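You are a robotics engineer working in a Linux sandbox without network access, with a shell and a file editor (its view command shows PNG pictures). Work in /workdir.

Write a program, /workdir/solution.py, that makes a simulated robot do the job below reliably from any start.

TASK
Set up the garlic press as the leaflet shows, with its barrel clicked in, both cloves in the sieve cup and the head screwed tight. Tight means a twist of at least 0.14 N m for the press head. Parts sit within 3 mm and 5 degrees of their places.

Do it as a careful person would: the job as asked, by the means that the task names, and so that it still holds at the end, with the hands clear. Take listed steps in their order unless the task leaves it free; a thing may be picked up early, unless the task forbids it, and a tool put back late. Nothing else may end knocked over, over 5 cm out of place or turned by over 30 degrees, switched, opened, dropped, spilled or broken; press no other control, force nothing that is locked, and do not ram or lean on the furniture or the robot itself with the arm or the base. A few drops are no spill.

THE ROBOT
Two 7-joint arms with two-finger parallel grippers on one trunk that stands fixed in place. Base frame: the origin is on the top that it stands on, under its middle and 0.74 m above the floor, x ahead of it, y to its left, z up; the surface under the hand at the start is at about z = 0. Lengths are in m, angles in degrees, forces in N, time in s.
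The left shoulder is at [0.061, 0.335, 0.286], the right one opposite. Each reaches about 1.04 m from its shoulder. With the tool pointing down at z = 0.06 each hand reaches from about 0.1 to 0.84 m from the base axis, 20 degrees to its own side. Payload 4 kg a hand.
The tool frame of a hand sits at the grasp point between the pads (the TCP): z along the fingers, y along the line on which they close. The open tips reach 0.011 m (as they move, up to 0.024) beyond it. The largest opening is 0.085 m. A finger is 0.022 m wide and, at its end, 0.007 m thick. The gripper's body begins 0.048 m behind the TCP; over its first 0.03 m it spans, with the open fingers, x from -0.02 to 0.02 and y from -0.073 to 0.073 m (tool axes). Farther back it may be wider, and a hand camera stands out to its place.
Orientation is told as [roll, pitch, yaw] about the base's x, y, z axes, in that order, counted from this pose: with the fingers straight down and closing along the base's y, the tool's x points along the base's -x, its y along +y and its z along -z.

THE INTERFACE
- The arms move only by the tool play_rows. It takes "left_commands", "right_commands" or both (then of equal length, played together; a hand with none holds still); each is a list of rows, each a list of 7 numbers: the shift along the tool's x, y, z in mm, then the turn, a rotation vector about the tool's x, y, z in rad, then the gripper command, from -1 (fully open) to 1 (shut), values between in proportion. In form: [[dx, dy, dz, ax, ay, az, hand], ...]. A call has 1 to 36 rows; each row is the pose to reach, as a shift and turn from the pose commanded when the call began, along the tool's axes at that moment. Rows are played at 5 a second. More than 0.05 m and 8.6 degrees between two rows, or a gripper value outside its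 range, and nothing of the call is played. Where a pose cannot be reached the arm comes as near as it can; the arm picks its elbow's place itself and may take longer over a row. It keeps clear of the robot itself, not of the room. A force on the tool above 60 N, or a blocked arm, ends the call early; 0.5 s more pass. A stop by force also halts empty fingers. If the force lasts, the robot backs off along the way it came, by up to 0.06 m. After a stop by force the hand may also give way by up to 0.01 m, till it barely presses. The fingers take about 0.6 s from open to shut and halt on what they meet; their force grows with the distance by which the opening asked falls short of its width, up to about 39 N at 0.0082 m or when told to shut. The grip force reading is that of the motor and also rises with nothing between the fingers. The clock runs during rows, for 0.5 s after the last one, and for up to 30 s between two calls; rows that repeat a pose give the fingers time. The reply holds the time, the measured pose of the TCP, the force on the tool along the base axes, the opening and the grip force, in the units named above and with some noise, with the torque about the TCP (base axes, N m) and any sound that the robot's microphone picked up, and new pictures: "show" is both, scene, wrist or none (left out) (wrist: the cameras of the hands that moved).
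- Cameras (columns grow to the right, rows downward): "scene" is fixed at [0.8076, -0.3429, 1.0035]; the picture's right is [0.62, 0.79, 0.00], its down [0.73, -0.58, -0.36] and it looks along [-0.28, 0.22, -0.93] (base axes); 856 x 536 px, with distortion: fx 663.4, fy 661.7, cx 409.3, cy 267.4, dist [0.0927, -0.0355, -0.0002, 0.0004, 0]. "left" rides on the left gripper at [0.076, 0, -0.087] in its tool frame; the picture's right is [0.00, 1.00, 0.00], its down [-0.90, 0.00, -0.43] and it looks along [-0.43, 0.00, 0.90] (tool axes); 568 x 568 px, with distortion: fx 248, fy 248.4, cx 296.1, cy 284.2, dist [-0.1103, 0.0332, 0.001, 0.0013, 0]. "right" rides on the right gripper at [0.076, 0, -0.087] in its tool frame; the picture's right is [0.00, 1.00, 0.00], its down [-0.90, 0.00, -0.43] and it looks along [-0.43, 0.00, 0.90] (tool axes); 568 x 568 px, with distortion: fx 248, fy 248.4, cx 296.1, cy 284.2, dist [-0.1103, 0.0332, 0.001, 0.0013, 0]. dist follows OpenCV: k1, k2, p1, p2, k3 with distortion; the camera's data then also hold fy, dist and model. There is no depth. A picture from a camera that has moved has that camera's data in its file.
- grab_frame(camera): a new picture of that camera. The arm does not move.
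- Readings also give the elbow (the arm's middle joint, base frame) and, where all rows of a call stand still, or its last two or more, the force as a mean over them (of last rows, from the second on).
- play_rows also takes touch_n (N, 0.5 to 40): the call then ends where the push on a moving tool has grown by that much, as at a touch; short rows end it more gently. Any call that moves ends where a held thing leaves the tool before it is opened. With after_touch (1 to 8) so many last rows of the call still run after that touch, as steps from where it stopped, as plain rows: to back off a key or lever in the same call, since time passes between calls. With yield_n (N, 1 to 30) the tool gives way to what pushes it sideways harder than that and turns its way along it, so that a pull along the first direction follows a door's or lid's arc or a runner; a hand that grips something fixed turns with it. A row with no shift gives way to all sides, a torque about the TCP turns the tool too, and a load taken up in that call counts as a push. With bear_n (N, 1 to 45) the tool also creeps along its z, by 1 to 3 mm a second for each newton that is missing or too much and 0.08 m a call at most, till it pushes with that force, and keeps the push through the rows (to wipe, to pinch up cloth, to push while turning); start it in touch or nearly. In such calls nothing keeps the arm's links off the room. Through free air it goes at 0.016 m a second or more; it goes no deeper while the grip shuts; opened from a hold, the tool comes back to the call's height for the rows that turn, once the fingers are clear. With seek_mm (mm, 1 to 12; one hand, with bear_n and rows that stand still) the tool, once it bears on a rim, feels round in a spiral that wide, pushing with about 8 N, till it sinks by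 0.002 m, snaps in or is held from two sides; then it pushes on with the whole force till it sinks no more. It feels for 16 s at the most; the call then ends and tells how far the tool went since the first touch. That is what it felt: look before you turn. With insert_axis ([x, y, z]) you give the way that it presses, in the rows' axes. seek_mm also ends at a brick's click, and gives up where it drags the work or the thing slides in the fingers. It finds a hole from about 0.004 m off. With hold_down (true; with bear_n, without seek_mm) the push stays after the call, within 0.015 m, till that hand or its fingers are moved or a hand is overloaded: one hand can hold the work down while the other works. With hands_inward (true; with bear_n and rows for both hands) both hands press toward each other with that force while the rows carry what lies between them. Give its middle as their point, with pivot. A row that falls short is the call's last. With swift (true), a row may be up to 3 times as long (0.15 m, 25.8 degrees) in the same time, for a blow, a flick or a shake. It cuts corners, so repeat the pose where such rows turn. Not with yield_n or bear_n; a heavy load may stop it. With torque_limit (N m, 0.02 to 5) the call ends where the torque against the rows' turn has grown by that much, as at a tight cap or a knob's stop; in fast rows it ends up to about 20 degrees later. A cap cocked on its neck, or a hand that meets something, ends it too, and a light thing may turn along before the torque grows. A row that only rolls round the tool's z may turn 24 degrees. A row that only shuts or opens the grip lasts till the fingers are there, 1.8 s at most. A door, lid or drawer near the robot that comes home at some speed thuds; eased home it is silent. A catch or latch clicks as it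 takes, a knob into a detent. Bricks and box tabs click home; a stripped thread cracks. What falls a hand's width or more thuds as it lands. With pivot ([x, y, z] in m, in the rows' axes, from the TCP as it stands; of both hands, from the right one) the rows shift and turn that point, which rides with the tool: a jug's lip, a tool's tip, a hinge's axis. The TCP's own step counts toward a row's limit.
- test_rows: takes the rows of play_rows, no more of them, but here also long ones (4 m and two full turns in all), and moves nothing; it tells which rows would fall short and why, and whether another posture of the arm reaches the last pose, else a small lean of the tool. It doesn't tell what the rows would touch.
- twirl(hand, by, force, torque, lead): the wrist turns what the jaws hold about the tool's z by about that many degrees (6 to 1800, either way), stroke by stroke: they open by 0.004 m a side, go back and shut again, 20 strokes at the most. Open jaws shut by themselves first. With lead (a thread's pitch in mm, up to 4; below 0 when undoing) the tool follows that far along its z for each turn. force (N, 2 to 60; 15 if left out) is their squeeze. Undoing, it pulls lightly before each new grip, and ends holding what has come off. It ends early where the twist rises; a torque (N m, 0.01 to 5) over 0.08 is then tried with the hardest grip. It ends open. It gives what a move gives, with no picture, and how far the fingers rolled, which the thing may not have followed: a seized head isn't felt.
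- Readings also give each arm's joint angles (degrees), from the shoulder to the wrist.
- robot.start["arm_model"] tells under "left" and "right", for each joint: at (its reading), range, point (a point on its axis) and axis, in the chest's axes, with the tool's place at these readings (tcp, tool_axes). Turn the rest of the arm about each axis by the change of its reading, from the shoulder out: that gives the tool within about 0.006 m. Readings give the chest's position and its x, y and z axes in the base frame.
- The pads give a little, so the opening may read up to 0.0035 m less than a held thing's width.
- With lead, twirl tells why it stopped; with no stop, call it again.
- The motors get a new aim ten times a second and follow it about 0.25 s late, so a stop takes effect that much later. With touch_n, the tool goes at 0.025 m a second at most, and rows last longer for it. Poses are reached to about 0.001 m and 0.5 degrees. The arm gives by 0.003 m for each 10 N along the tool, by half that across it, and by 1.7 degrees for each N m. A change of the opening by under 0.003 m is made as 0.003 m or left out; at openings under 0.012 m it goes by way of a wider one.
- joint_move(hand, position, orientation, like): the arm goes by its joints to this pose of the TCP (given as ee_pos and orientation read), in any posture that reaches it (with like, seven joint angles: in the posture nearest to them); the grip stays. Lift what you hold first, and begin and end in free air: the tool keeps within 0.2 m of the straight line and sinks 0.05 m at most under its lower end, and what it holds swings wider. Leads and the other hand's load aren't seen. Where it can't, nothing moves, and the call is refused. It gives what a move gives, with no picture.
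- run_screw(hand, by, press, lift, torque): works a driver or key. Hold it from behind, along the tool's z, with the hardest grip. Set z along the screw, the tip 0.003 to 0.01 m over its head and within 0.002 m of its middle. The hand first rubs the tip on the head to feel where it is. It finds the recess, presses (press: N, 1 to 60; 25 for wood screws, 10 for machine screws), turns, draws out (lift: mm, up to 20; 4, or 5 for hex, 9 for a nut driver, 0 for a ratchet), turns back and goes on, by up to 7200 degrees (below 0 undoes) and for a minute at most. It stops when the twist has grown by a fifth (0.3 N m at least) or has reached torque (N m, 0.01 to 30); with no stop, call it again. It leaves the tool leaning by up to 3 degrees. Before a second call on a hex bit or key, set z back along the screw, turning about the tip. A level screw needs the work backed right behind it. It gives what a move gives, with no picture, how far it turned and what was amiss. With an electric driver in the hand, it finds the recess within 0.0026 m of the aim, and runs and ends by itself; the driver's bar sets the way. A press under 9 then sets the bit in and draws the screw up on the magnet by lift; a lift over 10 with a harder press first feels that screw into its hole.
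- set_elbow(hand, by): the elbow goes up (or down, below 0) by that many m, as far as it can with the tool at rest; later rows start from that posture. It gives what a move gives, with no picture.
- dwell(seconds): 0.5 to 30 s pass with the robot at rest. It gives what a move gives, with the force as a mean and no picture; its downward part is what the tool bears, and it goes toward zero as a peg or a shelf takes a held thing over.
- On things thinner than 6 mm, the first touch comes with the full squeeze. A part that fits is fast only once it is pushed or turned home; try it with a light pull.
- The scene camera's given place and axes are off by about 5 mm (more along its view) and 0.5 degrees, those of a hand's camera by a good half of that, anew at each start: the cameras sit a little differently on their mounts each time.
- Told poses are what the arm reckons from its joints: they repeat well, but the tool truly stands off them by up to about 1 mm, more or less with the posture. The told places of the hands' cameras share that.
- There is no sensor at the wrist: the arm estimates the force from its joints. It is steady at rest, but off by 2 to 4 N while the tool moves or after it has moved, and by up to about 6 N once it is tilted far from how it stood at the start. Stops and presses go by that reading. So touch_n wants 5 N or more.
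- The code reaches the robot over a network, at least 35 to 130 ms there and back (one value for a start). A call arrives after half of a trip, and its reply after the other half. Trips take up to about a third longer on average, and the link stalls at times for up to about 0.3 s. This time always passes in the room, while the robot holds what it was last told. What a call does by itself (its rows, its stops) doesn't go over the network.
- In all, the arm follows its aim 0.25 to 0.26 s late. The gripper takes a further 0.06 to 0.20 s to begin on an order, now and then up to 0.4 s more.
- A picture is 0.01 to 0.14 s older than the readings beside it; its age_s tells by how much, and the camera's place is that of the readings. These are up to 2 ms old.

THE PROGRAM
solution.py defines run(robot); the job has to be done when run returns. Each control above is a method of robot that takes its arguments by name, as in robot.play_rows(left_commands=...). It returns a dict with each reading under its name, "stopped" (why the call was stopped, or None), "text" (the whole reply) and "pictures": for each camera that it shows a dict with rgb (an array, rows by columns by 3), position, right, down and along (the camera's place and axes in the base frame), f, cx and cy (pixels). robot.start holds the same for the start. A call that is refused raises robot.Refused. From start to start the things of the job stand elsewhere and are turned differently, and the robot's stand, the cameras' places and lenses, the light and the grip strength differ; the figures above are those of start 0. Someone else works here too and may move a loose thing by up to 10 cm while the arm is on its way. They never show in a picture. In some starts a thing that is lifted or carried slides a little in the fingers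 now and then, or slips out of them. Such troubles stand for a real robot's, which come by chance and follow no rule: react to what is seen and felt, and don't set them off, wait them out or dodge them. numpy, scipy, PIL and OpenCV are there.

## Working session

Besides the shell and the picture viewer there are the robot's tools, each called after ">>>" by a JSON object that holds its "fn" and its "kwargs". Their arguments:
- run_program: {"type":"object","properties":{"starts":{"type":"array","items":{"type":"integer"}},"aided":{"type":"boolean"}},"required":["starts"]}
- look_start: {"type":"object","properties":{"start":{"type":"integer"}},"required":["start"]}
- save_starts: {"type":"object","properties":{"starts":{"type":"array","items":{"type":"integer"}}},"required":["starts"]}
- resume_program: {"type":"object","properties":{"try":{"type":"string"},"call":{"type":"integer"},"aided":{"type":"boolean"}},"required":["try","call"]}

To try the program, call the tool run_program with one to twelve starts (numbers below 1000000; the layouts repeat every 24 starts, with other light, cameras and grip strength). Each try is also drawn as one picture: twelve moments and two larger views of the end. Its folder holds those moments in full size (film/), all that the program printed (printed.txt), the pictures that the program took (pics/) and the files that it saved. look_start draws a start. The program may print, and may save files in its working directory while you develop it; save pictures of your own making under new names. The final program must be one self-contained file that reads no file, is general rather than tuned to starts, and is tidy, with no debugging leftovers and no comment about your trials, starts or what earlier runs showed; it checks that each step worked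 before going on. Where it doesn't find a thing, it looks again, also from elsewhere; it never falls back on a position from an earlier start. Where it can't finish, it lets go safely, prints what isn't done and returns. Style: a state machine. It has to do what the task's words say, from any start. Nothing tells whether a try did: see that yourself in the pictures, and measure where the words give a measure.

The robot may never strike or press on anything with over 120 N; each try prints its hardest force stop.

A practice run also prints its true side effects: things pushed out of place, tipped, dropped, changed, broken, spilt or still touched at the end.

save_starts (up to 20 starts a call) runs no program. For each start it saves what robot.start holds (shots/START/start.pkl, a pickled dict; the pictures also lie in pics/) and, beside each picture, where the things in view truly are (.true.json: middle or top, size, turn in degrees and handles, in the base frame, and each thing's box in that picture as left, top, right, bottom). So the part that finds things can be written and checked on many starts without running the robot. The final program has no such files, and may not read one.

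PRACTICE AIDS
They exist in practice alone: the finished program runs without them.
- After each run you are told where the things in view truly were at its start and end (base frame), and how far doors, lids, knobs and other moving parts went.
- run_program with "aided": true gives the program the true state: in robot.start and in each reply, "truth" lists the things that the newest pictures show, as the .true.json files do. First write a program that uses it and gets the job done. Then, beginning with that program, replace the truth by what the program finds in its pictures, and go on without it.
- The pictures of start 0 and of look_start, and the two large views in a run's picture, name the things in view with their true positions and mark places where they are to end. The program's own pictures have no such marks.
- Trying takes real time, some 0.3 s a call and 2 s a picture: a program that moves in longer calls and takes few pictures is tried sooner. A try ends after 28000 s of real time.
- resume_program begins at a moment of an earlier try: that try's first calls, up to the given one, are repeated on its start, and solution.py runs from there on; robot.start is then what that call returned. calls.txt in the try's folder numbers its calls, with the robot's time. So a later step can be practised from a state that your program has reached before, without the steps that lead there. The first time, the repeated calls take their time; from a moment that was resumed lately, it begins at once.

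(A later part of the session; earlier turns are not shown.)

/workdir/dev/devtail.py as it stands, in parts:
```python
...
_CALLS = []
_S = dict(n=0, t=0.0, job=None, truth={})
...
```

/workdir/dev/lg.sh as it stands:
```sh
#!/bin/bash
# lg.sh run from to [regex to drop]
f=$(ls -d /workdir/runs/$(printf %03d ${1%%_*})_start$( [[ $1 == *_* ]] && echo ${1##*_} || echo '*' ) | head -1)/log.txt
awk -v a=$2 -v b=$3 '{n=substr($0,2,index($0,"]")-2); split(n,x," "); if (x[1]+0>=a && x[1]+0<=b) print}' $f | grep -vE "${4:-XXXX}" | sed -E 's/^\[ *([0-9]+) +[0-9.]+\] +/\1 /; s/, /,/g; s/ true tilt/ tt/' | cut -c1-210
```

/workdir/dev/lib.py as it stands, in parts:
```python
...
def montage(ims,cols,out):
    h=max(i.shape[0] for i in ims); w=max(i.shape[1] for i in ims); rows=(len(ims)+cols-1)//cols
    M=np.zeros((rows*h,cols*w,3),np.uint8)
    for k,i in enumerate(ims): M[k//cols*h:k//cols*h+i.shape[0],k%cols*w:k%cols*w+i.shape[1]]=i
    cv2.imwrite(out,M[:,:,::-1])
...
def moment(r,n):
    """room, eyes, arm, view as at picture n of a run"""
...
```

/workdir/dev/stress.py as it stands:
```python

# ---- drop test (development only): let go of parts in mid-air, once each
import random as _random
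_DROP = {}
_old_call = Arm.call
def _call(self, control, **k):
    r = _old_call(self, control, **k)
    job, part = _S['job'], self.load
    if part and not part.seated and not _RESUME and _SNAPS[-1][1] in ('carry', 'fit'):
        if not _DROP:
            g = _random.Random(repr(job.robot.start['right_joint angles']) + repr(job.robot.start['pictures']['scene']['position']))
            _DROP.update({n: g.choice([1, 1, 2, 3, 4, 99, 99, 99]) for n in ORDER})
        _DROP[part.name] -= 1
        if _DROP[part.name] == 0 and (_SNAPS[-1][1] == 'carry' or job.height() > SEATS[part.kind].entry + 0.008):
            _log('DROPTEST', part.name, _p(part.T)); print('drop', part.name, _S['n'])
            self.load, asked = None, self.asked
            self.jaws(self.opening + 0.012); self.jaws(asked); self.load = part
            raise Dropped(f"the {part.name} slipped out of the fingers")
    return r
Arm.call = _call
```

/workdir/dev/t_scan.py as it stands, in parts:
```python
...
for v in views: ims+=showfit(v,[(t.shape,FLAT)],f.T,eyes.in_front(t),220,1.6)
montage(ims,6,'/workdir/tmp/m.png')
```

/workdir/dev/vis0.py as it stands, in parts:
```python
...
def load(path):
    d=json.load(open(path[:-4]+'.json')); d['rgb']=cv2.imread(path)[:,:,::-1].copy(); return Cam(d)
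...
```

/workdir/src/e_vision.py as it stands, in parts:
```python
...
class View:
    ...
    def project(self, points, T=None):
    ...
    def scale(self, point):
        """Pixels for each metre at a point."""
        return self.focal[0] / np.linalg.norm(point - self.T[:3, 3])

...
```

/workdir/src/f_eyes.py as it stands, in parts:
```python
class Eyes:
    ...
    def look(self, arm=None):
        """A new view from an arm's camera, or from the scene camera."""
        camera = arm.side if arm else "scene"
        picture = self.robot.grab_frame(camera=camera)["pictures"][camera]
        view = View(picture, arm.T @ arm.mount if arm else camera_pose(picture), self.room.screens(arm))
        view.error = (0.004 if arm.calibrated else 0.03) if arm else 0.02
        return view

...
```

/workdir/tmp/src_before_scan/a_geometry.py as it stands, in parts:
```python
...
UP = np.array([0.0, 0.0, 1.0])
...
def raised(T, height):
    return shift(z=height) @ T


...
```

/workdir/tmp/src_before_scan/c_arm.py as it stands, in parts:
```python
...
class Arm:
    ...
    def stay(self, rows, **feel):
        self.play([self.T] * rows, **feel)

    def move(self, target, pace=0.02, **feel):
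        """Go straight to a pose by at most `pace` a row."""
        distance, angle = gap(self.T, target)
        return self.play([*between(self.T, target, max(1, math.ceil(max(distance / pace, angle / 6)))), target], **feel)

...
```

>>> {"fn": "resume_program", "kwargs": {"try": "059_start144", "call": 98}}

```text
start 144: the program ran to its end; ended at 583 s after 201 calls; force stops 0; side effects: none; picture: runs/060_start144/film.png
truly, at the start (base frame, m): press stand middle [0.451, -0.071, 0.044], turned 97.0 degrees; steel catch cup middle [0.504, -0.262, 0.016], turned 45.0 degrees; press yoke middle [0.651, -0.006, 0.005], turned -174.0 degrees; steel sieve cup middle [0.756, -0.192, 0.022], turned -34.0 degrees; plump garlic clove middle [0.254, -0.199, 0.011], turned -12.0 degrees; plump garlic clove middle [0.291, -0.202, 0.011], turned 4.0 degrees; brass barrel middle [0.673, -0.189, 0.029], turned 108.0 degrees; press head middle [0.858, -0.09, 0.027], turned -58.0 degrees; leaflet middle [0.494, 0.175, 0.133], turned 0.0 degrees; white saucer middle [0.274, -0.201, 0.008], turned -5.0 degrees
truly, at the end (base frame, m): press stand middle [0.451, -0.071, 0.044], turned 97.0 degrees; steel catch cup middle [0.451, -0.07, 0.031], turned 82.0 degrees; press yoke middle [0.451, -0.071, 0.075], turned -83.0 degrees; plump garlic clove middle [0.459, -0.069, 0.076], turned -89.0 degrees; plump garlic clove middle [0.442, -0.071, 0.072], turned 44.0 degrees; brass barrel middle [0.451, -0.071, 0.087], turned 35.0 degrees; press head middle [0.451, -0.071, 0.14], turned 98.0 degrees
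226:carry: the head slipped out of the fingers
The garlic press is set up.
calls 299 robot 583s cpu 96s wall 514s
```

```bash
cd /workdir && dev/lg.sh 60_144 98 135 'play_|joint|pic |follow (stand|saucer|head|sieve|first|second|yoke)|STATE (RECOVER|NEXT)' | cut -c1-150 | head -24; python dev/build.py stress2
```

```text
98 STATE SCAN barrel
104 STATE INSPECT barrel
106 search barrel m0.80 s1.00 M10.1 (466.3,-78.0,81.7) lean59.2 yaw155.5
106 STATE PLAN barrel
106 plan right w47 a0 tilt59 c2.9+1.0 SEAT (451.2,-70.8,58.0) lean0.0 yaw82.2
106 STATE APPROACH barrel
111 follow barrel True m0.80 s0.81 M8.9 (464.2,-76.9,81.7) lean59.2 yaw154.8 d1.1 
113 follow barrel True m0.78 s0.78 M8.0 (464.0,-76.9,81.7) lean59.2 yaw154.8 d1.1 
113 STATE GRASP barrel
117 STATE CARRY barrel
119 STATE FIT barrel
120 in_hand True m0.83 s0.77 M7.7 m0.85 s0.78 M8.0 vs nominal [-0.1  0.   0.2 -0.   0.3 -0. ] (451.2,-70.6,114.8) lean0.3 yaw82.4 
122 in_hand True m0.85 s0.77 M8.0 m0.86 s0.78 M8.2 vs nominal [-0.1  0.   0.2 -0.   0.3 -0. ] (450.7,-70.9,93.9) lean0.1 yaw82.5 
126 in_hand True m0.87 s0.77 M8.3 m0.81 s0.78 M7.5 vs nominal [-0.1  0.   0.2 -0.   0.3 -0. ] (450.8,-70.6,105.0) lean0.2 yaw82.1 
128 in_hand True m0.87 s0.77 M8.2 m0.80 s0.78 M7.4 vs nominal [-0.1  0.   0.2 -0.   0.3 -0. ] (451.2,-69.2,93.7) lean0.3 yaw82.0 
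135 STATE FASTEN barrel
2394 lines
```

>>> {"fn": "run_program", "kwargs": {"starts": [1,7,16,23], "aided": true}}

```text
start 1: the program ran to its end; ended at 626 s after 307 calls; force stops 4, the hardest at 63 N; side effects: none; picture: runs/061_start1/film.png
truly, at the start (base frame, m): press stand middle [0.452, -0.216, 0.044], turned -95.0 degrees; steel catch cup middle [0.501, -0.063, 0.016], turned 105.0 degrees; press yoke middle [0.706, -0.064, 0.005], turned 47.0 degrees; steel sieve cup middle [0.85, -0.231, 0.022], turned -141.0 degrees; plump garlic clove middle [0.252, -0.045, 0.011], turned 6.0 degrees; plump garlic clove middle [0.289, -0.036, 0.011], turned 22.0 degrees; brass barrel middle [0.72, -0.248, 0.029], turned -80.0 degrees; press head middle [0.598, -0.246, 0.027], turned 102.0 degrees; leaflet middle [0.571, 0.219, 0.133], turned 5.0 degrees; white saucer middle [0.272, -0.041, 0.008], turned 13.0 degrees
truly, at the end (base frame, m): press stand middle [0.452, -0.216, 0.044], turned -95.0 degrees; steel catch cup middle [0.452, -0.216, 0.031], turned 99.0 degrees; press yoke middle [0.452, -0.216, 0.075], turned 85.0 degrees; steel sieve cup middle [0.85, -0.231, 0.022], turned -141.0 degrees; plump garlic clove middle [0.252, -0.045, 0.011], turned 6.0 degrees; plump garlic clove middle [0.289, -0.036, 0.011], turned 22.0 degrees; brass barrel middle [0.453, -0.217, 0.087], turned -95.0 degrees; press head middle [0.598, -0.246, 0.027], turned 102.0 degrees
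drop catch cup 29 0.008 0
drop yoke 51 0.008 0.006
63:check: the yoke doesn't sit where it should
drop barrel 105 0.035 0.006
119:check: the barrel doesn't sit where it should
218:fasten: the barrel doesn't click in
239:fasten: the left arm stopped short: stopped in row 3 (left hand): the force on the tool passed its limit at 63 N (the readings are from after the stop); the commanded pose is now the measured one
259:fasten: the left arm stopped short: stopped in row 3 (left hand): the force on the tool passed its limit at 61 N (the readings are from after the stop); the commanded pose is now the measured one
279:fasten: the left arm stopped short: stopped in row 3 (left hand): the force on the tool passed its limit at 60 N (the readings are from after the stop); the commanded pose is now the measured one
299:fasten: the left arm stopped short: stopped in row 4 (left hand): the force on the tool passed its limit at 63 N (the readings are from after the stop); the commanded pose is now the measured one
Not done: the sieve cup is not in place; the first clove is not in place; the second clove is not in place; the head is not in place; the barrel is not clicked in; the head is not tight. Last trouble: the left arm stopped short: stopped in row 4 (left hand): the force on the tool passed its limit at 63 N (the readings are from after the stop); the commanded pose is now the measured one
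calls 307 robot 626s cpu 139s wall 708s

start 7: the program ran to its end; ended at 1348 s after 603 calls; force stops 0; side effects: none; picture: runs/061_start7/film.png
truly, at the start (base frame, m): press stand middle [0.219, 0.022, 0.044], turned 13.0 degrees; steel catch cup middle [0.364, 0.113, 0.016], turned -87.0 degrees; press yoke middle [0.472, -0.241, 0.005], turned -80.0 degrees; steel sieve cup middle [0.143, -0.265, 0.022], turned -84.0 degrees; plump garlic clove middle [0.217, 0.242, 0.011], turned -113.0 degrees; plump garlic clove middle [0.206, 0.206, 0.011], turned -97.0 degrees; brass barrel middle [0.088, -0.108, 0.029], turned 113.0 degrees; press head middle [0.234, -0.136, 0.027], turned 107.0 degrees; leaflet middle [0.553, 0.112, 0.133], turned -99.0 degrees; white saucer middle [0.211, 0.222, 0.008], turned -106.0 degrees
truly, at the end (base frame, m): press stand middle [0.219, 0.022, 0.044], turned 13.0 degrees; press yoke middle [0.219, 0.022, 0.075], turned 12.0 degrees; brass barrel middle [0.219, 0.022, 0.087], turned 71.0 degrees; press head middle [0.219, 0.022, 0.14], turned 12.0 degrees
drop catch cup 31 0.008 0
drop yoke 54 0.012 0
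66:check: the yoke doesn't sit where it should
71:inspect: the falling yoke may have knocked the catch cup out of its ring
79:check: the catch cup doesn't sit where it should
140:carry: a move of the right arm was refused: it found no way there; nothing moved
141:carry: a move of the right arm was refused: it found no way there; nothing moved
143:carry: a move of the right arm was refused: it found no way there; nothing moved
144:carry: a move of the right arm was refused: it found no way there; nothing moved
146:carry: a move of the right arm was refused: it found no way there; nothing moved
148:carry: a move of the right arm was refused: it found no way there; nothing moved
149:carry: a move of the right arm was refused: it found no way there; nothing moved
150:carry: a move of the right arm was refused: it found no way there; nothing moved
151:carry: a move of the right arm was refused: it found no way there; nothing moved
152:carry: a move of the right arm was refused: it found no way there; nothing moved
153:carry: a move of the right arm was refused: it found no way there; nothing moved
drop barrel 228 0.018 0
241:check: the barrel doesn't sit where it should
drop sieve cup 298 0.004 0
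311:check: the sieve cup doesn't sit where it should
drop second clove 384 0.018 0.015
396:check: the second clove doesn't sit where it should
438:inspect: the second clove has moved
460:fit: the stand isn't seen under the hand
drop head 530 0.025 0.015
The garlic press is set up.
calls 592 robot 1348s cpu 362s wall 1408s

start 16: the program ran to its end; ended at 882 s after 378 calls; force stops 0; side effects: press yoke was dropped, not set down; press head was dropped, not set down; picture: runs/061_start16/film.png
truly, at the start (base frame, m): press stand middle [0.509, -0.082, 0.044], turned 166.0 degrees; steel catch cup middle [0.374, 0.109, 0.016], turned -28.0 degrees; press yoke middle [0.718, -0.179, 0.005], turned -59.0 degrees; steel sieve cup middle [0.903, -0.106, 0.022], turned 81.0 degrees; plump garlic clove middle [0.244, -0.172, 0.011], turned 27.0 degrees; plump garlic clove middle [0.276, -0.15, 0.011], turned 43.0 degrees; brass barrel middle [0.584, -0.228, 0.029], turned 6.0 degrees; press head middle [0.87, -0.245, 0.027], turned 142.0 degrees; leaflet middle [0.668, 0.187, 0.133], turned -15.0 degrees; white saucer middle [0.262, -0.16, 0.008], turned 35.0 degrees
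truly, at the end (base frame, m): press stand middle [0.509, -0.082, 0.044], turned 166.0 degrees; steel catch cup middle [0.512, -0.089, 0.036], turned -33.0 degrees; press yoke middle [0.509, -0.082, 0.075], turned -14.0 degrees; steel sieve cup middle [0.454, 0.036, 0.02], turned 152.0 degrees; plump garlic clove middle [0.511, -0.081, 0.028], turned 128.0 degrees; plump garlic clove middle [0.501, -0.085, 0.039], turned 24.0 degrees; brass barrel middle [0.509, -0.082, 0.087], turned 44.0 degrees; press head middle [0.509, -0.082, 0.14], turned 168.0 degrees
48:approach: the yoke or a neighbour has moved
drop yoke 63 0.025 0.006
75:check: the yoke doesn't sit where it should
drop sieve cup 145 0.025 0.006
drop head 243 0.035 0
257:check: the head doesn't sit where it should
276:inspect: the head has moved
The garlic press is set up.
calls 378 robot 882s cpu 680s wall 1402s

start 23: the program ran to its end; ended at 709 s after 363 calls; force stops 0; side effects: none; picture: runs/061_start23/film.png
truly, at the start (base frame, m): press stand middle [0.457, -0.178, 0.044], turned -123.0 degrees; steel catch cup middle [0.649, -0.107, 0.016], turned -137.0 degrees; press yoke middle [0.679, 0.012, 0.005], turned -4.0 degrees; steel sieve cup middle [0.591, -0.265, 0.022], turned -100.0 degrees; plump garlic clove middle [0.233, -0.071, 0.011], turned 29.0 degrees; plump garlic clove middle [0.264, -0.049, 0.011], turned 45.0 degrees; brass barrel middle [0.442, 0.01, 0.029], turned -71.0 degrees; press head middle [0.894, -0.242, 0.027], turned -159.0 degrees; leaflet middle [0.606, 0.21, 0.133], turned 2.0 degrees; white saucer middle [0.25, -0.06, 0.008], turned 36.0 degrees
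truly, at the end (base frame, m): press stand middle [0.457, -0.178, 0.044], turned -123.0 degrees; steel catch cup middle [0.457, -0.178, 0.031], turned -110.0 degrees; press yoke middle [0.457, -0.178, 0.075], turned 57.0 degrees; steel sieve cup middle [0.456, -0.178, 0.083], turned 52.0 degrees; plump garlic clove middle [0.252, -0.16, 0.006], turned 99.0 degrees; plump garlic clove middle [0.459, -0.18, 0.07], turned -38.0 degrees; brass barrel middle [0.457, -0.178, 0.087], turned -65.0 degrees; press head middle [0.457, -0.178, 0.14], turned 57.0 degrees
drop catch cup 29 0.012 0
drop barrel 76 0.008 0.006
89:check: the barrel doesn't sit where it should
drop sieve cup 146 0.05 0
193:fit: the sieve cup won't go in
drop second clove 266 0.05 0.006
The garlic press is set up.
calls 363 robot 709s cpu 189s wall 840s
```

```bash
cd /workdir; dev/lg.sh 61_16 143 170 'play_|joint|STATE (RECOVER|NEXT)' | cut -c1-170 | head -24; echo; dev/lg.sh 61_16 62 100 'play_|joint|pic |follow (stand|saucer|head|sieve|first|second)|STATE (RECOVER|NEXT)' | cut -c1-170 | head -24;  grep -h "garlic [0-9]" runs/061_start16/log.txt runs/061_start23/log.txt runs/061_start7/log.txt
```

```text
145 DROPTEST sieve cup 0.025 0.006 (542.1,-65.9,141.1) lean0.3 yaw46.2
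150 STATE CHECK sieve cup
153 pic right
153 follow stand True m0.72 s1.00 M7.1 (508.4,-82.1,0.0) lean0.0 yaw166.2 d1.2   ERR[-0.6 -0.1  0. ] tt0 yaw166.0
153 measure sieve cup ['m0.42 s0.60 M1.0 (1.0,0.4,0.0) lean0.0 yaw0.0']   ERR[  54.4 -118.1   63. ] tt90 yaw152.0
155 pic right
155 follow stand True m0.64 s1.00 M5.8 (508.2,-81.8,0.0) lean0.0 yaw166.3 d1.2   ERR[-0.8  0.2  0. ] tt0 yaw166.0
155 measure sieve cup ['m0.39 s0.74 M1.0 (-0.5,2.0,0.0) lean0.0 yaw-0.0']   ERR[  54.2 -117.8   63. ] tt90 yaw152.0
157 pic right
157 follow stand True m0.66 s1.00 M6.1 (509.0,-82.2,0.0) lean0.0 yaw166.4 d1.2   ERR[ 0.  -0.2  0. ] tt0 yaw166.0
157 measure sieve cup ['m0.48 s0.75 M1.7 (-0.1,1.9,0.0) lean0.0 yaw0.0']   ERR[  55.  -118.2   63. ] tt90 yaw152.0
157 STATE INSPECT first clove
159 pic right
159 follow stand True m0.84 s0.10 M1.0 (508.2,-80.7,0.0) lean0.0 yaw166.4 d1.2   ERR[-0.8  1.3  0. ] tt0 yaw166.0
159 search first clove m0.85 s1.00 M2.3 (244.1,-171.5,11.2) lean0.0 yaw-72.2  ERR[0.1 0.5 0.2] tt9 yaw27.0
159 STATE PLAN first clove
159 plan right w14 a15 tilt15 c4.5+1.6 SEAT (509.0,-82.2,122.0) lean0.0 yaw-133.6
159 STATE APPROACH first clove
163 pic right
163 follow stand None m0.76 s0.05 M0.4 (508.1,-81.5,0.0) lean0.0 yaw166.2 d1.2   ERR[-0.9  0.5  0. ] tt0 yaw166.0
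163 follow first clove True m0.78 s1.00 M2.7 (244.7,-172.7,11.2) lean0.0 yaw-69.7 d1.0   ERR[ 0.7 -0.7  0.2] tt9 yaw27.0
165 pic right
165 follow stand None m0.00 s0.00 M0.0 (509.0,-82.2,0.0) lean0.0 yaw166.4 d1.2   ERR[ 0.  -0.2  0. ] tt0 yaw166.0
165 follow first clove True m0.69 s1.00 M2.1 (244.8,-172.5,11.2) lean0.0 yaw-66.3 d0.9   ERR[ 0.8 -0.5  0.2] tt9 yaw27.0

63 DROPTEST yoke 0.025 0.006 (489.1,-50.2,117.2) lean0.1 yaw166.4
68 STATE CHECK yoke
71 measure yoke ['m0.12 s0.94 M-1.0 (-1.8,-1.1,0.0) lean0.0 yaw0.7']   ERR[-12.2 -87.7  61. ] tt10 yaw26.0
73 search stand m0.74 s1.00 M4.2 (508.3,-82.3,0.0) lean0.0 yaw166.4  ERR[-0.7 -0.3  0. ] tt0 yaw166.0
73 measure yoke ['m0.10 s0.94 M-1.1 (-2.4,0.3,0.0) lean0.0 yaw-0.9']   ERR[-11.7 -88.3  61. ] tt10 yaw26.0
75 search stand m0.71 s1.00 M3.9 (508.6,-82.1,0.0) lean0.0 yaw166.4  ERR[-0.4 -0.1  0. ] tt0 yaw166.0
75 measure yoke ['m0.16 s0.92 M-0.7 (0.3,0.1,0.0) lean0.0 yaw-0.7']   ERR[-11.4 -88.1  61. ] tt10 yaw26.0
75 TROUBLE check Trouble("the yoke doesn't sit where it should")
76 STATE SEARCH yoke
78 search yoke m0.85 s0.76 M3.7 (519.0,6.4,5.3) lean6.1 yaw25.5  ERR[-1.   0.4 -8.7] tt10 yaw26.0
78 STATE INSPECT yoke
80 search yoke m0.75 s0.98 M3.8 (519.3,4.6,12.3) lean6.1 yaw26.1  ERR[-0.7 -1.4 -1.7] tt10 yaw26.0
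80 STATE PLAN yoke
80 plan right w32 a0 tilt6 c2.8+0.9 SEAT (508.8,-82.1,75.0) lean0.0 yaw-13.5
80 STATE APPROACH yoke
84 follow yoke True m0.61 s0.99 M2.8 (518.5,4.2,12.3) lean6.1 yaw25.9 d1.2   ERR[-1.5 -1.8 -1.7] tt10 yaw26.0
86 follow yoke True m0.54 s0.82 M1.8 (518.7,4.5,12.3) lean6.1 yaw25.8 d1.1   ERR[-1.3 -1.5 -1.7] tt10 yaw26.0
86 STATE GRASP yoke
90 STATE CARRY yoke
92 STATE FIT yoke
93 in_hand True m0.53 s0.30 M0.7 m0.20 s0.36 M-0.2 vs nominal [ 0.  -0.  -0.2 -0.  -1.8 -0. ] (508.2,-82.0,119.8) lean2.1 yaw-13.7   ERR[ 0.2 -0.  -0.2] tt4 yaw-13.0
95 in_hand True m0.57 s0.30 M0.7 m0.50 s0.30 M0.6 vs nominal [ 0.  -0.  -0.2 -0.  -1.8 -0. ] (507.8,-81.8,107.5) lean0.1 yaw-13.6   ERR[-0.2  0.2 -0.5] tt3 yaw-13.0
97 STATE FASTEN yoke
97 STATE RELEASE yoke
[181  366.9]       garlic 0.231
[181  366.9]       garlic 0.231
[207  406.9]       garlic 0.406
[207  406.9]       garlic 0.406
[250  491.3]       garlic 0.196
[250  491.3]       garlic 0.196
[274  533.3]       garlic 0.228
[276  537.3]       garlic 0.259
[276  537.3]       garlic 0.259
[368  894.7]       garlic 0.263
[368  894.7]       garlic 0.263
[392  934.9]       garlic 0.262
[394  941.9]       garlic 0.237
[396  946.4]       garlic 0.263
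[492 1144.0]       garlic 0.505
[492 1144.0]       garlic 0.505
```

```bash
cd /workdir && dev/lg.sh 61_1 104 222 'joint|pic |follow (stand|saucer|head|sieve|first|second)|STATE (RECOVER|NEXT)' | grep -vE "play_ . [0-9]+  \[" | cut -c1-170 | head -70; grep -c heard runs/061_start1/log.txt; grep heard runs/061_start1/log.txt | sed -E 's/\].*heard/ heard/' | cut -c1-100
```

```text
105 DROPTEST barrel 0.035 0.006 (443.4,-261.7,115.4) lean0.2 yaw10.3
112 STATE CHECK barrel
115 measure barrel ['m0.11 s1.00 M-2.8 (-1.4,1.4,0.0) lean0.0 yaw-0.0']   ERR[ 427.2 -131.3   59. ] tt100 yaw-27.0
117 measure barrel ['m0.13 s1.00 M-2.4 (-0.6,-1.2,0.0) lean0.0 yaw-0.0']   ERR[ 427.7 -131.3   59. ] tt100 yaw-27.0
119 measure barrel ['m0.14 s1.00 M-2.2 (1.0,-2.5,0.0) lean0.0 yaw0.0']   ERR[ 427.8 -131.2   59. ] tt100 yaw-27.0
119 TROUBLE check Trouble("the barrel doesn't sit where it should")
120 STATE SCAN barrel
126 STATE SEARCH barrel
128 search barrel m0.57 s0.97 M5.7 (39.4,-59.5,32.7) lean100.2 yaw-113.5  ERR[ 3.1 -0.7 -0.4] tt100 yaw-27.0
128 STATE INSPECT barrel
130 search barrel m0.64 s0.95 M6.5 (37.3,-58.9,32.7) lean100.2 yaw-114.4  ERR[ 0.5  0.2 -0.4] tt100 yaw-27.0
130 STATE PLAN barrel
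130 plan left w47 a90 tilt10 c3.2+1.6 STAGE (277.2,-171.6,32.7) lean100.2 yaw-84.4
144 calibrated [ 2.31 -0.67  0.23  0.14  0.24  0.14] m0.78 s1.00 M30.7
144 STATE INSPECT barrel
148 search barrel m0.63 s0.94 M6.2 (36.6,-58.8,32.7) lean100.2 yaw-114.8  ERR[-0.4  0.3 -0.4] tt100 yaw-27.0
148 STATE PLAN barrel
148 plan left w47 a90 tilt10 c3.1+1.6 STAGE (270.2,-173.2,32.7) lean100.2 yaw-69.8
148 STATE APPROACH barrel
153 follow barrel True m0.60 s0.98 M6.1 (37.7,-58.5,32.7) lean100.2 yaw-115.0 d1.2   ERR[ 0.6  0.6 -0.4] tt100 yaw-27.0
155 follow barrel True m0.63 s0.99 M6.3 (37.7,-58.5,32.7) lean100.2 yaw-115.0 d1.1   ERR[ 0.7  0.6 -0.4] tt100 yaw-27.0
155 STATE GRASP barrel
157 play_ l 3 {'touch_n': 9} [21.0,-96.2,39.4] [0.1,-10.2,65.1] F [0.0,-0.6,-0.5] Mz 0.07 w 0.0623 0.1 q7 -2.2 
159 STATE CARRY barrel
161 STATE SET_DOWN barrel
162 in_hand True m0.84 s0.77 M7.5 m0.55 s0.77 M3.9 vs nominal [-0.6 -0.  -1.5 -0.   0.8  0. ] (270.8,-173.0,68.4) lean99.2 yaw-69.7   ERR[0.7 0.2 0.8] tt100 yaw18.0
163 play_ l 3 {'touch_n': 10} [283.4,-210.5,49.5] [0.0,-11.0,110.3] F [0.2,-0.2,-2.0] Mz 0.16 w 0.0467 37.0 q7 2.1 
164 play_ l 5 {'touch_n': 6} [284.4,-212.0,40.1] [0.0,-11.0,109.7] F [-0.4,-0.5,-2.2] Mz -0.03 w 0.0467 36.8 q7 2.5 stopped in row 5 (left hand): the force on the tool ch
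164 STATE RELEASE barrel
166 STATE INSPECT barrel
168 search barrel m0.48 s1.00 M4.3 (270.0,-174.1,32.7) lean100.2 yaw-70.2  ERR[-0.3  0.  -0.4] tt100 yaw18.0
168 STATE PLAN barrel
168 plan right w47 a60 tilt43 c3.3+3.0 STAGE (220.0,-240.0,0.0) lean0.0 yaw165.0
170 STATE APPROACH barrel
174 follow barrel True m0.46 s1.00 M4.0 (269.9,-174.5,32.7) lean100.2 yaw-69.6 d1.0   ERR[-0.2 -0.3 -0.4] tt100 yaw18.0
176 follow barrel True m0.40 s1.00 M2.8 (269.5,-174.3,32.7) lean100.2 yaw-69.6 d0.8   ERR[-0.5 -0.1 -0.4] tt100 yaw18.0
176 STATE GRASP barrel
178 play_ r 3 {'touch_n': 9} [290.5,-219.5,35.5] [-19.2,39.0,-79.3] F [-1.5,-0.1,0.1] Mz -0.08 w 0.0628 0.1 q7 146.6 
180 STATE CARRY barrel
181 STATE SET_DOWN barrel
182 in_hand True m0.48 s0.86 M3.7 m0.40 s0.90 M2.3 vs nominal [-0.1  0.   0.7  0.  -1.6  0. ] (218.2,-238.5,35.3) lean1.9 yaw165.0   ERR[-0.9  1.   0.3] tt1 yaw-90.0
183 play_ r 3 {'touch_n': 10} [230.5,-246.7,60.2] [0.4,-58.1,149.8] F [-2.3,-1.2,-3.4] Mz -0.19 w 0.0465 36.8 q7 8.1 
184 play_ r 5 {'touch_n': 6} [231.2,-246.1,49.0] [-0.1,-58.6,149.7] F [-1.4,-1.1,0.6] Mz -0.14 w 0.0465 36.6 q7 8.8 stopped in row 5 (right hand): the force on the tool c
184 STATE RELEASE barrel
186 STATE INSPECT barrel
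188 search barrel m0.82 s1.00 M10.3 (222.3,-240.8,0.0) lean0.0 yaw-0.0  ERR[ 0.3 -0.8  0. ] tt0 yaw-91.0
188 STATE PLAN barrel
188 plan left w47 a0 tilt0 c1.0+0.9 SEAT (451.8,-216.2,58.0) lean0.0 yaw39.8
189 STATE APPROACH barrel
194 follow barrel True m0.74 s1.00 M9.7 (221.7,-240.4,0.0) lean0.0 yaw-0.0 d1.0   ERR[-0.3 -0.4  0. ] tt0 yaw-91.0
196 follow barrel True m0.74 s1.00 M9.5 (221.9,-240.0,0.0) lean0.0 yaw0.0 d0.8   ERR[-0.1 -0.   0. ] tt0 yaw-91.0
196 STATE GRASP barrel
198 play_ l 3 {'touch_n': 9} [221.7,-240.1,48.4] [-0.1,-0.3,105.1] F [0.8,-1.2,0.2] Mz 0.21 w 0.0633 0.1 q7 -0.3 
200 STATE CARRY barrel
202 STATE FIT barrel
203 in_hand True m0.82 s0.77 M7.6 m0.80 s0.77 M7.3 vs nominal [ 0.2 -0.  -0.7  0.   0.3  0. ] (452.6,-215.8,114.7) lean0.2 yaw40.0   ERR[ 0.6  0.3 -0.3] tt0 yaw-51.0
205 in_hand True m0.81 s0.77 M7.5 m0.80 s0.77 M7.4 vs nominal [ 0.2 -0.  -0.7  0.   0.3  0. ] (451.8,-216.4,94.9) lean0.2 yaw39.9   ERR[-0.2 -0.3 -0.1] tt0 yaw-51.0
207 play_ l 7 {'touch_n': 8} [451.4,-216.4,117.8] [-0.1,-0.5,144.9] F [-0.3,-2.0,-0.7] Mz 0.07 w 0.0467 36.5 q7 -19.1 stopped in row 7 (left hand): the force on the tool 
208 play_ l 9 {'bear_n': 7} [452.3,-216.7,117.7] [0.1,0.0,134.1] F [0.0,-0.4,5.2] Mz 0.22 w 0.0467 36.6 q7 -9.1 
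209 play_ l 9 {'bear_n': 7} [453.0,-216.7,117.8] [0.0,-0.4,123.0] F [0.8,0.2,4.8] Mz 0.18 w 0.0467 36.8 q7 1.2 
210 play_ l 9 {'bear_n': 7} [452.9,-216.0,117.3] [0.1,-0.2,111.9] F [0.1,-0.4,5.9] Mz 0.09 w 0.0467 37.1 q7 11.6 
211 play_ l 9 {'bear_n': 7} [451.2,-215.9,109.0] [-0.1,-0.4,100.9] F [1.0,-0.1,-1.8] Mz 0.11 w 0.0467 36.2 q7 21.7 
212 play_ l 2 {'touch_n': 15} [451.8,-216.5,107.3] [-0.1,-0.5,100.9] F [0.0,0.5,-0.2] Mz 0.15 w 0.0467 36.3 q7 21.7 
212 STATE FASTEN barrel
213 play_ l 6 {'bear_n': 32} [451.9,-216.9,105.7] [0.0,0.1,101.1] F [-6.6,8.2,29.6] Mz 0.3 w 0.0467 36.6 q7 21.5 
214 play_ l 6 {'bear_n': 45} [452.0,-216.9,105.7] [0.0,0.1,101.1] F [-10.3,13.8,43.1] Mz 0.3 w 0.0467 36.5 q7 21.5 
218 TROUBLE fasten Trouble("the barrel doesn't click in")
218 STATE RELEASE barrel
220 STATE CHECK barrel
1
[ 30   69.3 heard: thud
```

```bash
cd /workdir && dev/lg.sh 61_1 211 245 'pic |follow (saucer|head|sieve|first|second)|STATE (RECOVER|NEXT)' | cut -c1-170 | head -50; echo; dev/lg.sh 59_145 60 110 'pic |joint|follow|STATE (RECOVER|NEXT)' | grep -A9 "FASTEN barrel" | cut -c1-170; grep -h "heard" runs/061_start7/log.txt runs/061_start16/log.txt | sed -E 's/\].*heard/ heard/' | cut -c1-60 | tr '\n' ' '
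```

```text
211 play_ l 9 {'bear_n': 7} [451.2,-215.9,109.0] [-0.1,-0.4,100.9] F [1.0,-0.1,-1.8] Mz 0.11 w 0.0467 36.2 q7 21.7 
212 play_ l 2 {'touch_n': 15} [451.8,-216.5,107.3] [-0.1,-0.5,100.9] F [0.0,0.5,-0.2] Mz 0.15 w 0.0467 36.3 q7 21.7 
212 STATE FASTEN barrel
213 play_ l 6 {'bear_n': 32} [451.9,-216.9,105.7] [0.0,0.1,101.1] F [-6.6,8.2,29.6] Mz 0.3 w 0.0467 36.6 q7 21.5 
214 play_ l 6 {'bear_n': 45} [452.0,-216.9,105.7] [0.0,0.1,101.1] F [-10.3,13.8,43.1] Mz 0.3 w 0.0467 36.5 q7 21.5 
215 play_ l 4  [452.0,-216.9,105.7] [0.0,0.1,101.1] F [-11.1,15.1,45.8] Mz 0.28 w 0.0467 36.3 q7 21.5 
216 play_ l 4  [452.0,-216.9,105.7] [0.0,0.2,101.1] F [-11.9,15.8,48.5] Mz 0.31 w 0.0467 36.3 q7 21.5 
217 play_ l 4  [452.0,-217.0,105.7] [0.0,0.2,101.1] F [-12.4,17.3,50.9] Mz 0.3 w 0.0467 37.0 q7 21.5 
218 play_ l 3  [452.0,-217.0,105.7] [0.0,0.2,101.1] F [-12.4,18.6,53.6] Mz 0.29 w 0.0467 36.6 q7 21.5 
218 TROUBLE fasten Trouble("the barrel doesn't click in")
218 STATE RELEASE barrel
219 play_ l 3  [451.8,-216.6,105.8] [0.0,0.1,101.1] F [-0.9,-0.7,1.1] Mz 0.1 w 0.0623 0.0 q7 21.5 
220 play_ l 5  [452.2,-216.2,124.5] [0.2,-0.4,100.7] F [1.3,-0.9,-0.3] Mz 0.15 w 0.0633 0.1 q7 22.2 
220 STATE CHECK barrel
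221 play_ l 3  [452.2,-216.2,124.6] [0.2,-0.4,100.7] F [1.6,-1.1,-0.3] Mz 0.15 w 0.0851 0.0 q7 22.2 
222 joint l 0  [464.6,-214.9,233.9] [-2.4,-7.5,32.2] F [0.1,-1.9,0.1] Mz 0.09 w 0.0851 0.1 q7 90.6 
223 joint l 0  [466.5,-213.8,202.0] [0.0,-10.1,14.7] F [1.2,0.6,0.6] Mz 0.09 w 0.0851 0.1 q7 106.7 
224 follow stand True m0.76 s1.00 M7.5 (451.8,-216.2,0.0) lean0.0 yaw84.7 d1.2   ERR[-0.2 -0.2  0. ] tt0 yaw-95.0
224 measure barrel ['m0.73 s1.00 M9.6 (-0.2,0.1,0.0) lean0.0 yaw0.0']   ERR[-0.2 -0.2  0. ] tt0 yaw-94.0
224 STATE PLAN barrel
224 STATE APPROACH barrel
225 joint l 0  [451.5,-216.3,197.5] [0.0,0.1,10.8] F [0.3,-1.2,-0.4] Mz 0.11 w 0.0851 0.1 q7 114.8 
226 play_ l 3  [451.5,-216.3,197.5] [0.1,0.1,10.8] F [0.2,-1.1,-0.4] Mz 0.12 w 0.0633 0.0 q7 114.7 
227 play_ l 2  [451.5,-216.3,197.5] [0.0,0.1,10.8] F [0.2,-1.3,-0.5] Mz 0.11 w 0.0633 0.1 q7 114.7 
228 follow stand True m0.76 s1.00 M7.6 (451.9,-216.8,0.0) lean0.0 yaw84.7 d1.2   ERR[-0.1 -0.8  0. ] tt0 yaw-95.0
228 search first clove m0.75 s1.00 M2.7 (251.5,-43.4,11.2) lean0.0 yaw-93.5  ERR[-0.5  1.6  0.2] tt9 yaw6.0
229 play_ l 4  [452.6,-216.2,146.4] [0.1,0.1,10.8] F [0.6,-2.5,0.1] Mz 0.14 w 0.0633 0.0 q7 114.6 
230 follow stand True m0.76 s0.97 M6.9 (452.7,-216.5,0.0) lean0.0 yaw84.6 d1.0   ERR[ 0.7 -0.5  0. ] tt0 yaw-95.0
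230 STATE GRASP barrel
231 play_ l 2  [452.7,-216.5,136.1] [-0.5,-0.1,11.3] F [0.4,-1.4,-0.2] Mz -0.07 w 0.0633 0.1 q7 114.1 
232 play_ l 3 {'touch_n': 9} [452.7,-216.3,106.1] [0.2,-0.2,10.5] F [0.6,-1.2,0.0] Mz 0.18 w 0.0633 0.0 q7 114.5 
233 play_ l 3  [452.8,-216.2,107.3] [0.2,-0.2,10.5] F [0.4,-0.8,-0.1] Mz 0.15 w 0.0467 36.7 q7 114.5 
233 STATE FASTEN barrel
234 play_ l 6 {'bear_n': 32} [453.2,-216.6,105.6] [0.0,-0.2,10.3] F [-8.7,12.3,31.4] Mz -0.21 w 0.0467 36.6 q7 114.8 
235 play_ l 6 {'bear_n': 45} [453.2,-216.6,105.6] [-0.1,-0.3,10.3] F [-10.7,15.1,43.6] Mz -0.32 w 0.0467 36.6 q7 114.7 
236 play_ l 4  [453.2,-216.7,105.6] [-0.1,-0.3,10.3] F [-11.1,15.4,46.5] Mz -0.18 w 0.0467 36.8 q7 114.7 
237 play_ l 4  [453.3,-216.7,105.6] [-0.1,-0.3,10.3] F [-12.0,16.4,49.3] Mz -0.16 w 0.0467 36.7 q7 114.6 
238 play_ l 3  [453.3,-216.7,105.6] [-0.1,-0.3,10.3] F [-12.7,17.3,51.7] Mz -0.17 w 0.0467 36.9 q7 114.6 
239 play_ l 3  [453.0,-216.5,105.7] [0.0,-0.2,10.3] F [-1.1,0.4,0.5] Mz 0.13 w 0.0467 36.7 q7 114.5 stopped in row 3 (left hand): the force on the tool passed i
239 TROUBLE fasten Trouble('the left arm stopped short: stopped in row 3 (left hand): the force on the tool passed its limit at 63 N (the readings are from after the stop
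239 STATE RELEASE barrel
240 play_ l 3  [453.2,-216.5,105.1] [0.0,-0.2,10.3] F [-0.2,-0.9,-1.1] Mz -0.03 w 0.0623 0.1 q7 114.5 
241 play_ l 4  [453.5,-216.9,164.9] [0.0,-0.2,10.3] F [0.1,-1.6,1.1] Mz 0.07 w 0.0623 0.0 q7 114.6 
241 STATE CHECK barrel
242 play_ l 3  [453.5,-216.9,165.0] [0.0,-0.2,10.3] F [-0.1,-1.6,1.1] Mz 0.08 w 0.0851 0.1 q7 114.6 
243 joint l 0  [518.5,-152.6,158.4] [0.1,35.1,45.2] F [0.2,-0.6,0.8] Mz -0.01 w 0.0851 0.0 q7 102.5 
244 follow stand True m0.74 s1.00 M7.1 (452.3,-216.2,0.0) lean0.0 yaw84.8 d1.2   ERR[ 0.3 -0.2  0. ] tt0 yaw-95.0
244 measure barrel ['m0.76 s1.00 M10.1 (0.2,-0.2,0.0) lean0.0 yaw0.0']   ERR[0.3 0.8 0. ] tt0 yaw-94.0
244 STATE PLAN barrel
244 STATE APPROACH barrel

101 STATE FASTEN barrel
102 play_ r 6 {'bear_n': 32} [452.5,-215.9,105.5] [0.0,0.1,-166.6] F [-5.5,-2.5,30.6] Mz -0.06 w 0.0472 37.0 q7 -9.2  heard: snap
102 STATE RELEASE barrel
103 play_ r 3  [452.5,-215.9,105.5] [0.0,0.1,-166.6] F [-0.7,-0.3,0.2] Mz -0.07 w 0.0629 0.0 q7 -9.2 
104 play_ r 4  [451.1,-216.8,151.4] [-0.2,-0.3,-166.6] F [1.0,-0.5,0.9] Mz -0.32 w 0.0629 0.0 q7 -7.6 
104 STATE CHECK barrel
105 play_ r 3  [451.2,-216.8,151.3] [-0.2,-0.3,-166.6] F [1.0,-0.6,0.9] Mz -0.32 w 0.0853 0.1 q7 -7.6 
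107 measure barrel ['m0.68 s1.00 M8.6 (0.5,-0.2,0.0) lean0.0 yaw0.0'] 
107 STATE INSPECT sieve cup
109 search sieve cup m0.78 s1.00 M5.1 (849.5,-230.3,0.0) lean0.0 yaw0.0
[ 32   74.2 heard: thud [278  719.0 heard: snap [125  257.4 heard: snap [177  360.4 heard: thud [203  402.4 heard: thud 
```

```bash
cd /workdir && cat > dev/crop2.py <<'E'
# crop2.py half size RUN:n:z ... -> tmp/m.png: crops round the stand's axis at height z (mm)
import sys
from lib import *
half,size=float(sys.argv[1]),int(sys.argv[2]); ims=[]
for a in sys.argv[3:]:
    r,n,z=a.split(':'); room,eyes,arm,v=moment(r,int(n)); P=room.things['stand'].T[:3,3]+float(z)/1000*UP
    c=v.project(P[None])[0]; k=size/2/(half*v.scale(P)); M=np.array([[k,0,size/2-k*c[0]],[0,k,size/2-k*c[1]]])
    im=cv2.warpAffine(v.rgb.astype(np.uint8),M,(size,size),flags=cv2.INTER_CUBIC); cv2.putText(im,f'{r}:{n}',(4,14),0,0.45,(255,255,255),1); ims.append(im)
montage(ims,1320//size,'/workdir/tmp/m.png')
E
grep -h "measure sieve" runs/061_start7/log.txt runs/061_start23/log.txt | cut -c1-130; dev/py dev/crop2.py 0.04 220 61_16:153:100 61_16:155:100 61_16:157:100 61_16:181:90 61_16:207:90 61_1:223:90 61_23:250:90 61_23:274:90 61_23:276:90 61_7:368:90 61_7:394:90 61_7:492:90
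```

```text
[307  764.6]       measure sieve cup ['m0.20 s0.65 M-0.3 (-1.1,0.4,0.0) lean0.0 yaw0.0']   ERR[ -2.7   4.7 -46. ] true tilt29 yaw-
[309  773.8]       measure sieve cup ['m0.33 s0.59 M0.4 (-4.1,2.1,0.0) lean0.0 yaw0.0']   ERR[ -3.4   5.  -46. ] true tilt29 yaw-1
[311  782.8]       measure sieve cup ['m0.23 s0.60 M-0.1 (-3.1,-0.8,0.0) lean0.0 yaw-0.0']   ERR[ -3.3   4.8 -46. ] true tilt29 ya
[344  855.4]       measure sieve cup ['m0.80 s0.66 M3.6 (-0.1,0.3,0.0) lean0.0 yaw0.0']   ERR[-1.  0. -0.] true tilt0 yaw-133.0
[224  452.6]       measure sieve cup ['m0.78 s0.71 M3.7 (-0.4,-1.5,0.0) lean0.0 yaw0.0']   ERR[-0.9 -1.3  0. ] true tilt0 yaw55.0Traceback (most recent call last):
  File "/workdir/dev/crop2.py", line 6, in <module>
    r,n,z=a.split(':'); room,eyes,arm,v=moment(r,int(n)); P=room.things['stand'].T[:3,3]+float(z)/1000*UP
                                        ~~~~~~^^^^^^^^^^
  File "/workdir/dev/lib.py", line 78, in moment
    d=rundir(r); L=looks(r)[n]; st=pickle.load(open(d+'/calls.pkl','rb'))[0][2]
                   ~~~~~~~~^^^
KeyError: 223
```

View /workdir/tmp/m.png

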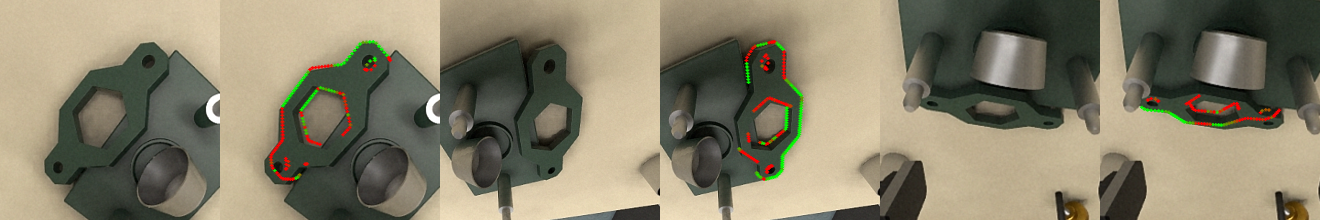

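```bash
cd /workdir && dev/py dev/crop2.py 0.04 220 61_16:153:100 61_16:155:100 61_16:157:100 61_16:181:90 61_16:207:90 61_1:224:90 61_23:250:90 61_23:274:90 61_23:276:90 61_7:368:90 61_7:394:90 61_7:492:90; python - <<'E'
import pickle
C=pickle.load(open('runs/061_start1/calls.pkl','rb'))
print([ (i,c[0],[l for l in c[2]['text'].splitlines() if 'heard' in l or 'snap' in l]) for i,c in enumerate(C) if c and isinstance(c[2],dict) and ('heard' in c[2].get('text','') or 'snap' in c[2].get('text',''))])
print(C[213][2].keys())
E
grep -h -A3 "STATE FASTEN barrel" runs/0[45]*/log.txt | grep -E "bear_n" | sed -E "s/.*play_ (.) .*'bear_n': ([0-9]+)\} \[[-0-9.]+, [-0-9.]+, ([0-9.]+)\].*F (\[[^]]*\]).* q7 [-0-9.]+/\1 \2 \3 \4/" | awk '{printf "%s | ", $0} NR%4==0{print ""}' | head -20
```

```text
[(30, 'play_rows', ['heard: thud'])]
dict_keys(['stopped', 'text', 't', 'left_ee_pos', 'left_orientation', 'left_force', 'left_mean force', 'left_moment', 'left_gripper_width', 'left_gripper_force', 'left_joint angles', 'left_elbow', 'right_ee_pos', 'right_orientation', 'right_force', 'right_mean force', 'right_moment', 'right_gripper_width', 'right_gripper_force', 'right_joint angles', 'right_elbow', "left joints allow a turn about the tool's z of", 'chest position', 'chest axes', 'truth', 'pictures'])
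r 32 105.9 [-7.0, -5.5, 29.1]  heard: snap | l 32 105.4 [-1.8, 2.9, 29.6]  heard: snap | l 32 105.4 [-4.1, 4.3, 31.1]  heard: snap | r 32 105.4 [-10.8, -5.5, 28.3]  heard: snap | 
l 32 105.7 [-3.2, 6.2, 30.3]  heard: snap | r 32 105.9 [-2.7, -3.8, 28.7]  heard: snap | l 32 106.8 [-1.0, 2.3, 29.3]  | l 45 105.8 [-0.5, 5.5, 42.9]  heard: snap | 
l 32 105.7 [-1.9, 4.7, 33.8]  heard: snap | r 32 106.7 [-9.7, -1.0, 31.1]  | r 45 105.5 [-13.7, -1.3, 43.7]  heard: snap | l 32 105.9 [-2.9, 6.6, 29.7]  heard: snap | 
r 32 106.5 [-10.2, -1.0, 29.6]  | r 45 105.9 [-13.9, -1.5, 41.9]  heard: snap | r 32 106.6 [-12.9, -4.9, 27.8]  heard: snap | r 32 105.7 [-6.7, -3.9, 31.0]  heard: snap | 
r 32 106.5 [-5.7, -6.4, 29.9]  | r 45 105.8 [-10.3, -8.6, 44.0]  heard: snap | r 32 105.8 [-11.3, -6.1, 29.8]  heard: snap | r 32 105.6 [-7.9, 2.1, 30.5]  heard: snap | 
r 32 106.3 [-10.9, -1.2, 29.5]  | r 45 105.4 [-17.6, -1.1, 43.6]  heard: snap | r 32 106.5 [-10.1, -0.9, 33.5]  | r 45 105.6 [-14.2, -2.1, 45.4]  heard: snap | 
r 32 106.8 [-7.4, -5.1, 30.0]  | r 45 105.7 [-10.9, -7.9, 42.6]  heard: snap | l 32 105.3 [-1.7, 3.4, 28.8]  heard: snap | r 32 106.8 [-4.9, -4.7, 29.0]  | 
r 45 105.9 [-8.9, -6.1, 43.5]  heard: snap | r 32 105.3 [-6.5, -3.9, 29.8]  heard: snap | r 32 106.6 [-6.4, -2.4, 30.1]  | r 45 105.8 [-8.8, -4.1, 43.4]  heard: snap | 
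l 32 105.8 [-1.3, 7.4, 30.7]  heard: snap | r 32 104.9 [-8.7, -1.6, 28.4]  heard: snap | l 32 106.5 [-6.4, 5.7, 30.2]  | l 45 105.6 [-8.6, 8.9, 42.8]  heard: snap | 
l 32 106.7 [2.8, 6.8, 30.3]  | l 45 105.7 [1.9, 9.0, 42.8]  heard: snap | l 32 106.5 [-0.8, 6.0, 29.3]  | l 45 105.5 [-2.9, 8.5, 44.2]  heard: snap | 
r 32 106.6 [-8.6, -0.1, 29.7]  | r 45 105.7 [-14.1, -2.2, 43.5]  heard: snap | r 32 105.6 [-7.0, -2.7, 28.4]  heard: snap | r 32 105.3 [-7.8, -1.8, 31.2]  heard: snap | 
r 32 105.5 [-4.7, -3.9, 30.0]  heard: snap | r 32 105.1 [-7.7, -2.1, 30.6]  heard: snap | r 32 106.2 [-9.1, -2.5, 29.1]  | r 45 105.2 [-16.2, -2.7, 42.9]  heard: snap | 
r 32 106.6 [-13.1, -1.0, 30.4]  | r 45 105.7 [-18.0, -2.3, 43.6]  heard: snap | r 32 106.7 [-10.9, 0.2, 30.8]  | r 45 105.6 [-14.6, -0.7, 42.8]  heard: snap | 
r 32 105.9 [-6.3, -5.9, 29.5]  heard: snap | l 32 106.4 [-5.8, 7.7, 32.3]  | l 45 105.5 [-7.1, 10.3, 44.9]  heard: snap | r 32 106.0 [-10.2, -3.4, 30.9]  heard: snap | 
r 32 105.5 [-5.5, -2.5, 30.6]  heard: snap | l 32 105.9 [-5.3, 8.9, 30.2]  heard: snap | r 32 105.4 [-10.4, -5.0, 29.7]  heard: snap | 
```

View /workdir/tmp/m.png

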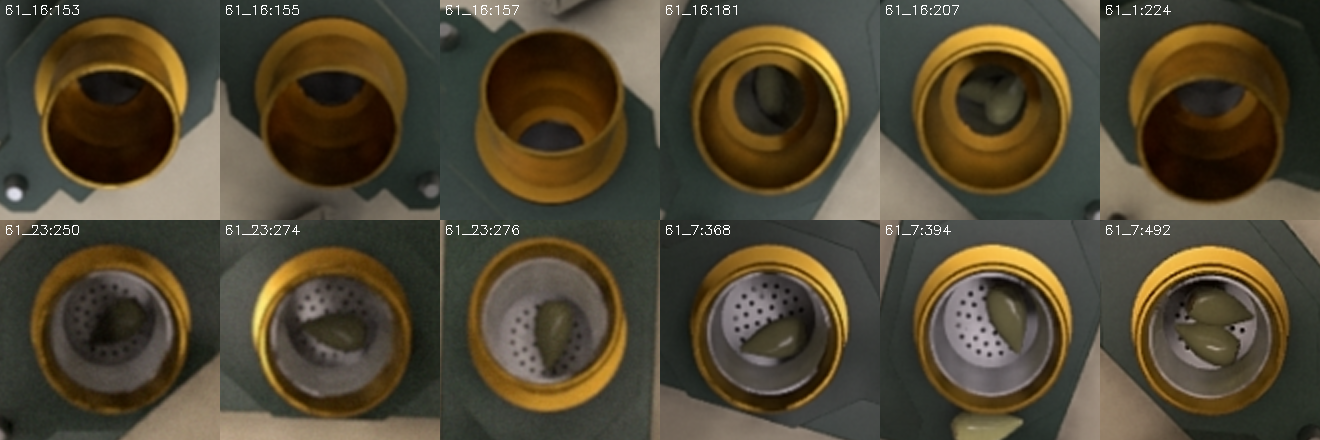

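```bash
cd /workdir && cat > dev/x20.py <<'E'

def experiment(job):
    arm = job.arm
    def show(tag):
        job.eyes.look(arm); print(tag, round(1000*arm.T[2,3],1), _CALLS[-2][2][arm.side+'_force'], job.clicked, [(t['name'][-6:], t['centre'], t['tilt']) for t in _S['truth'] if 'yoke' in t['name'] or 'barrel' in t['name']])
    arm.stay(6, bear_n=32); show('pressed')
    for k in range(6):
        arm.move(raised(arm.T, 0.002), pace=0.001); arm.stay(3); show('up')
    arm.move(raised(arm.T, -0.012), pace=0.002, touch_n=10); show('down')
    arm.stay(6, bear_n=32); show('pressed')
    arm.stay(6, bear_n=45); show('pressed')
E
python dev/build.py resume 61_1 212 fasten dev/x20.py
```

```text
resume 061_start1 212 fasten
2383 lines
```

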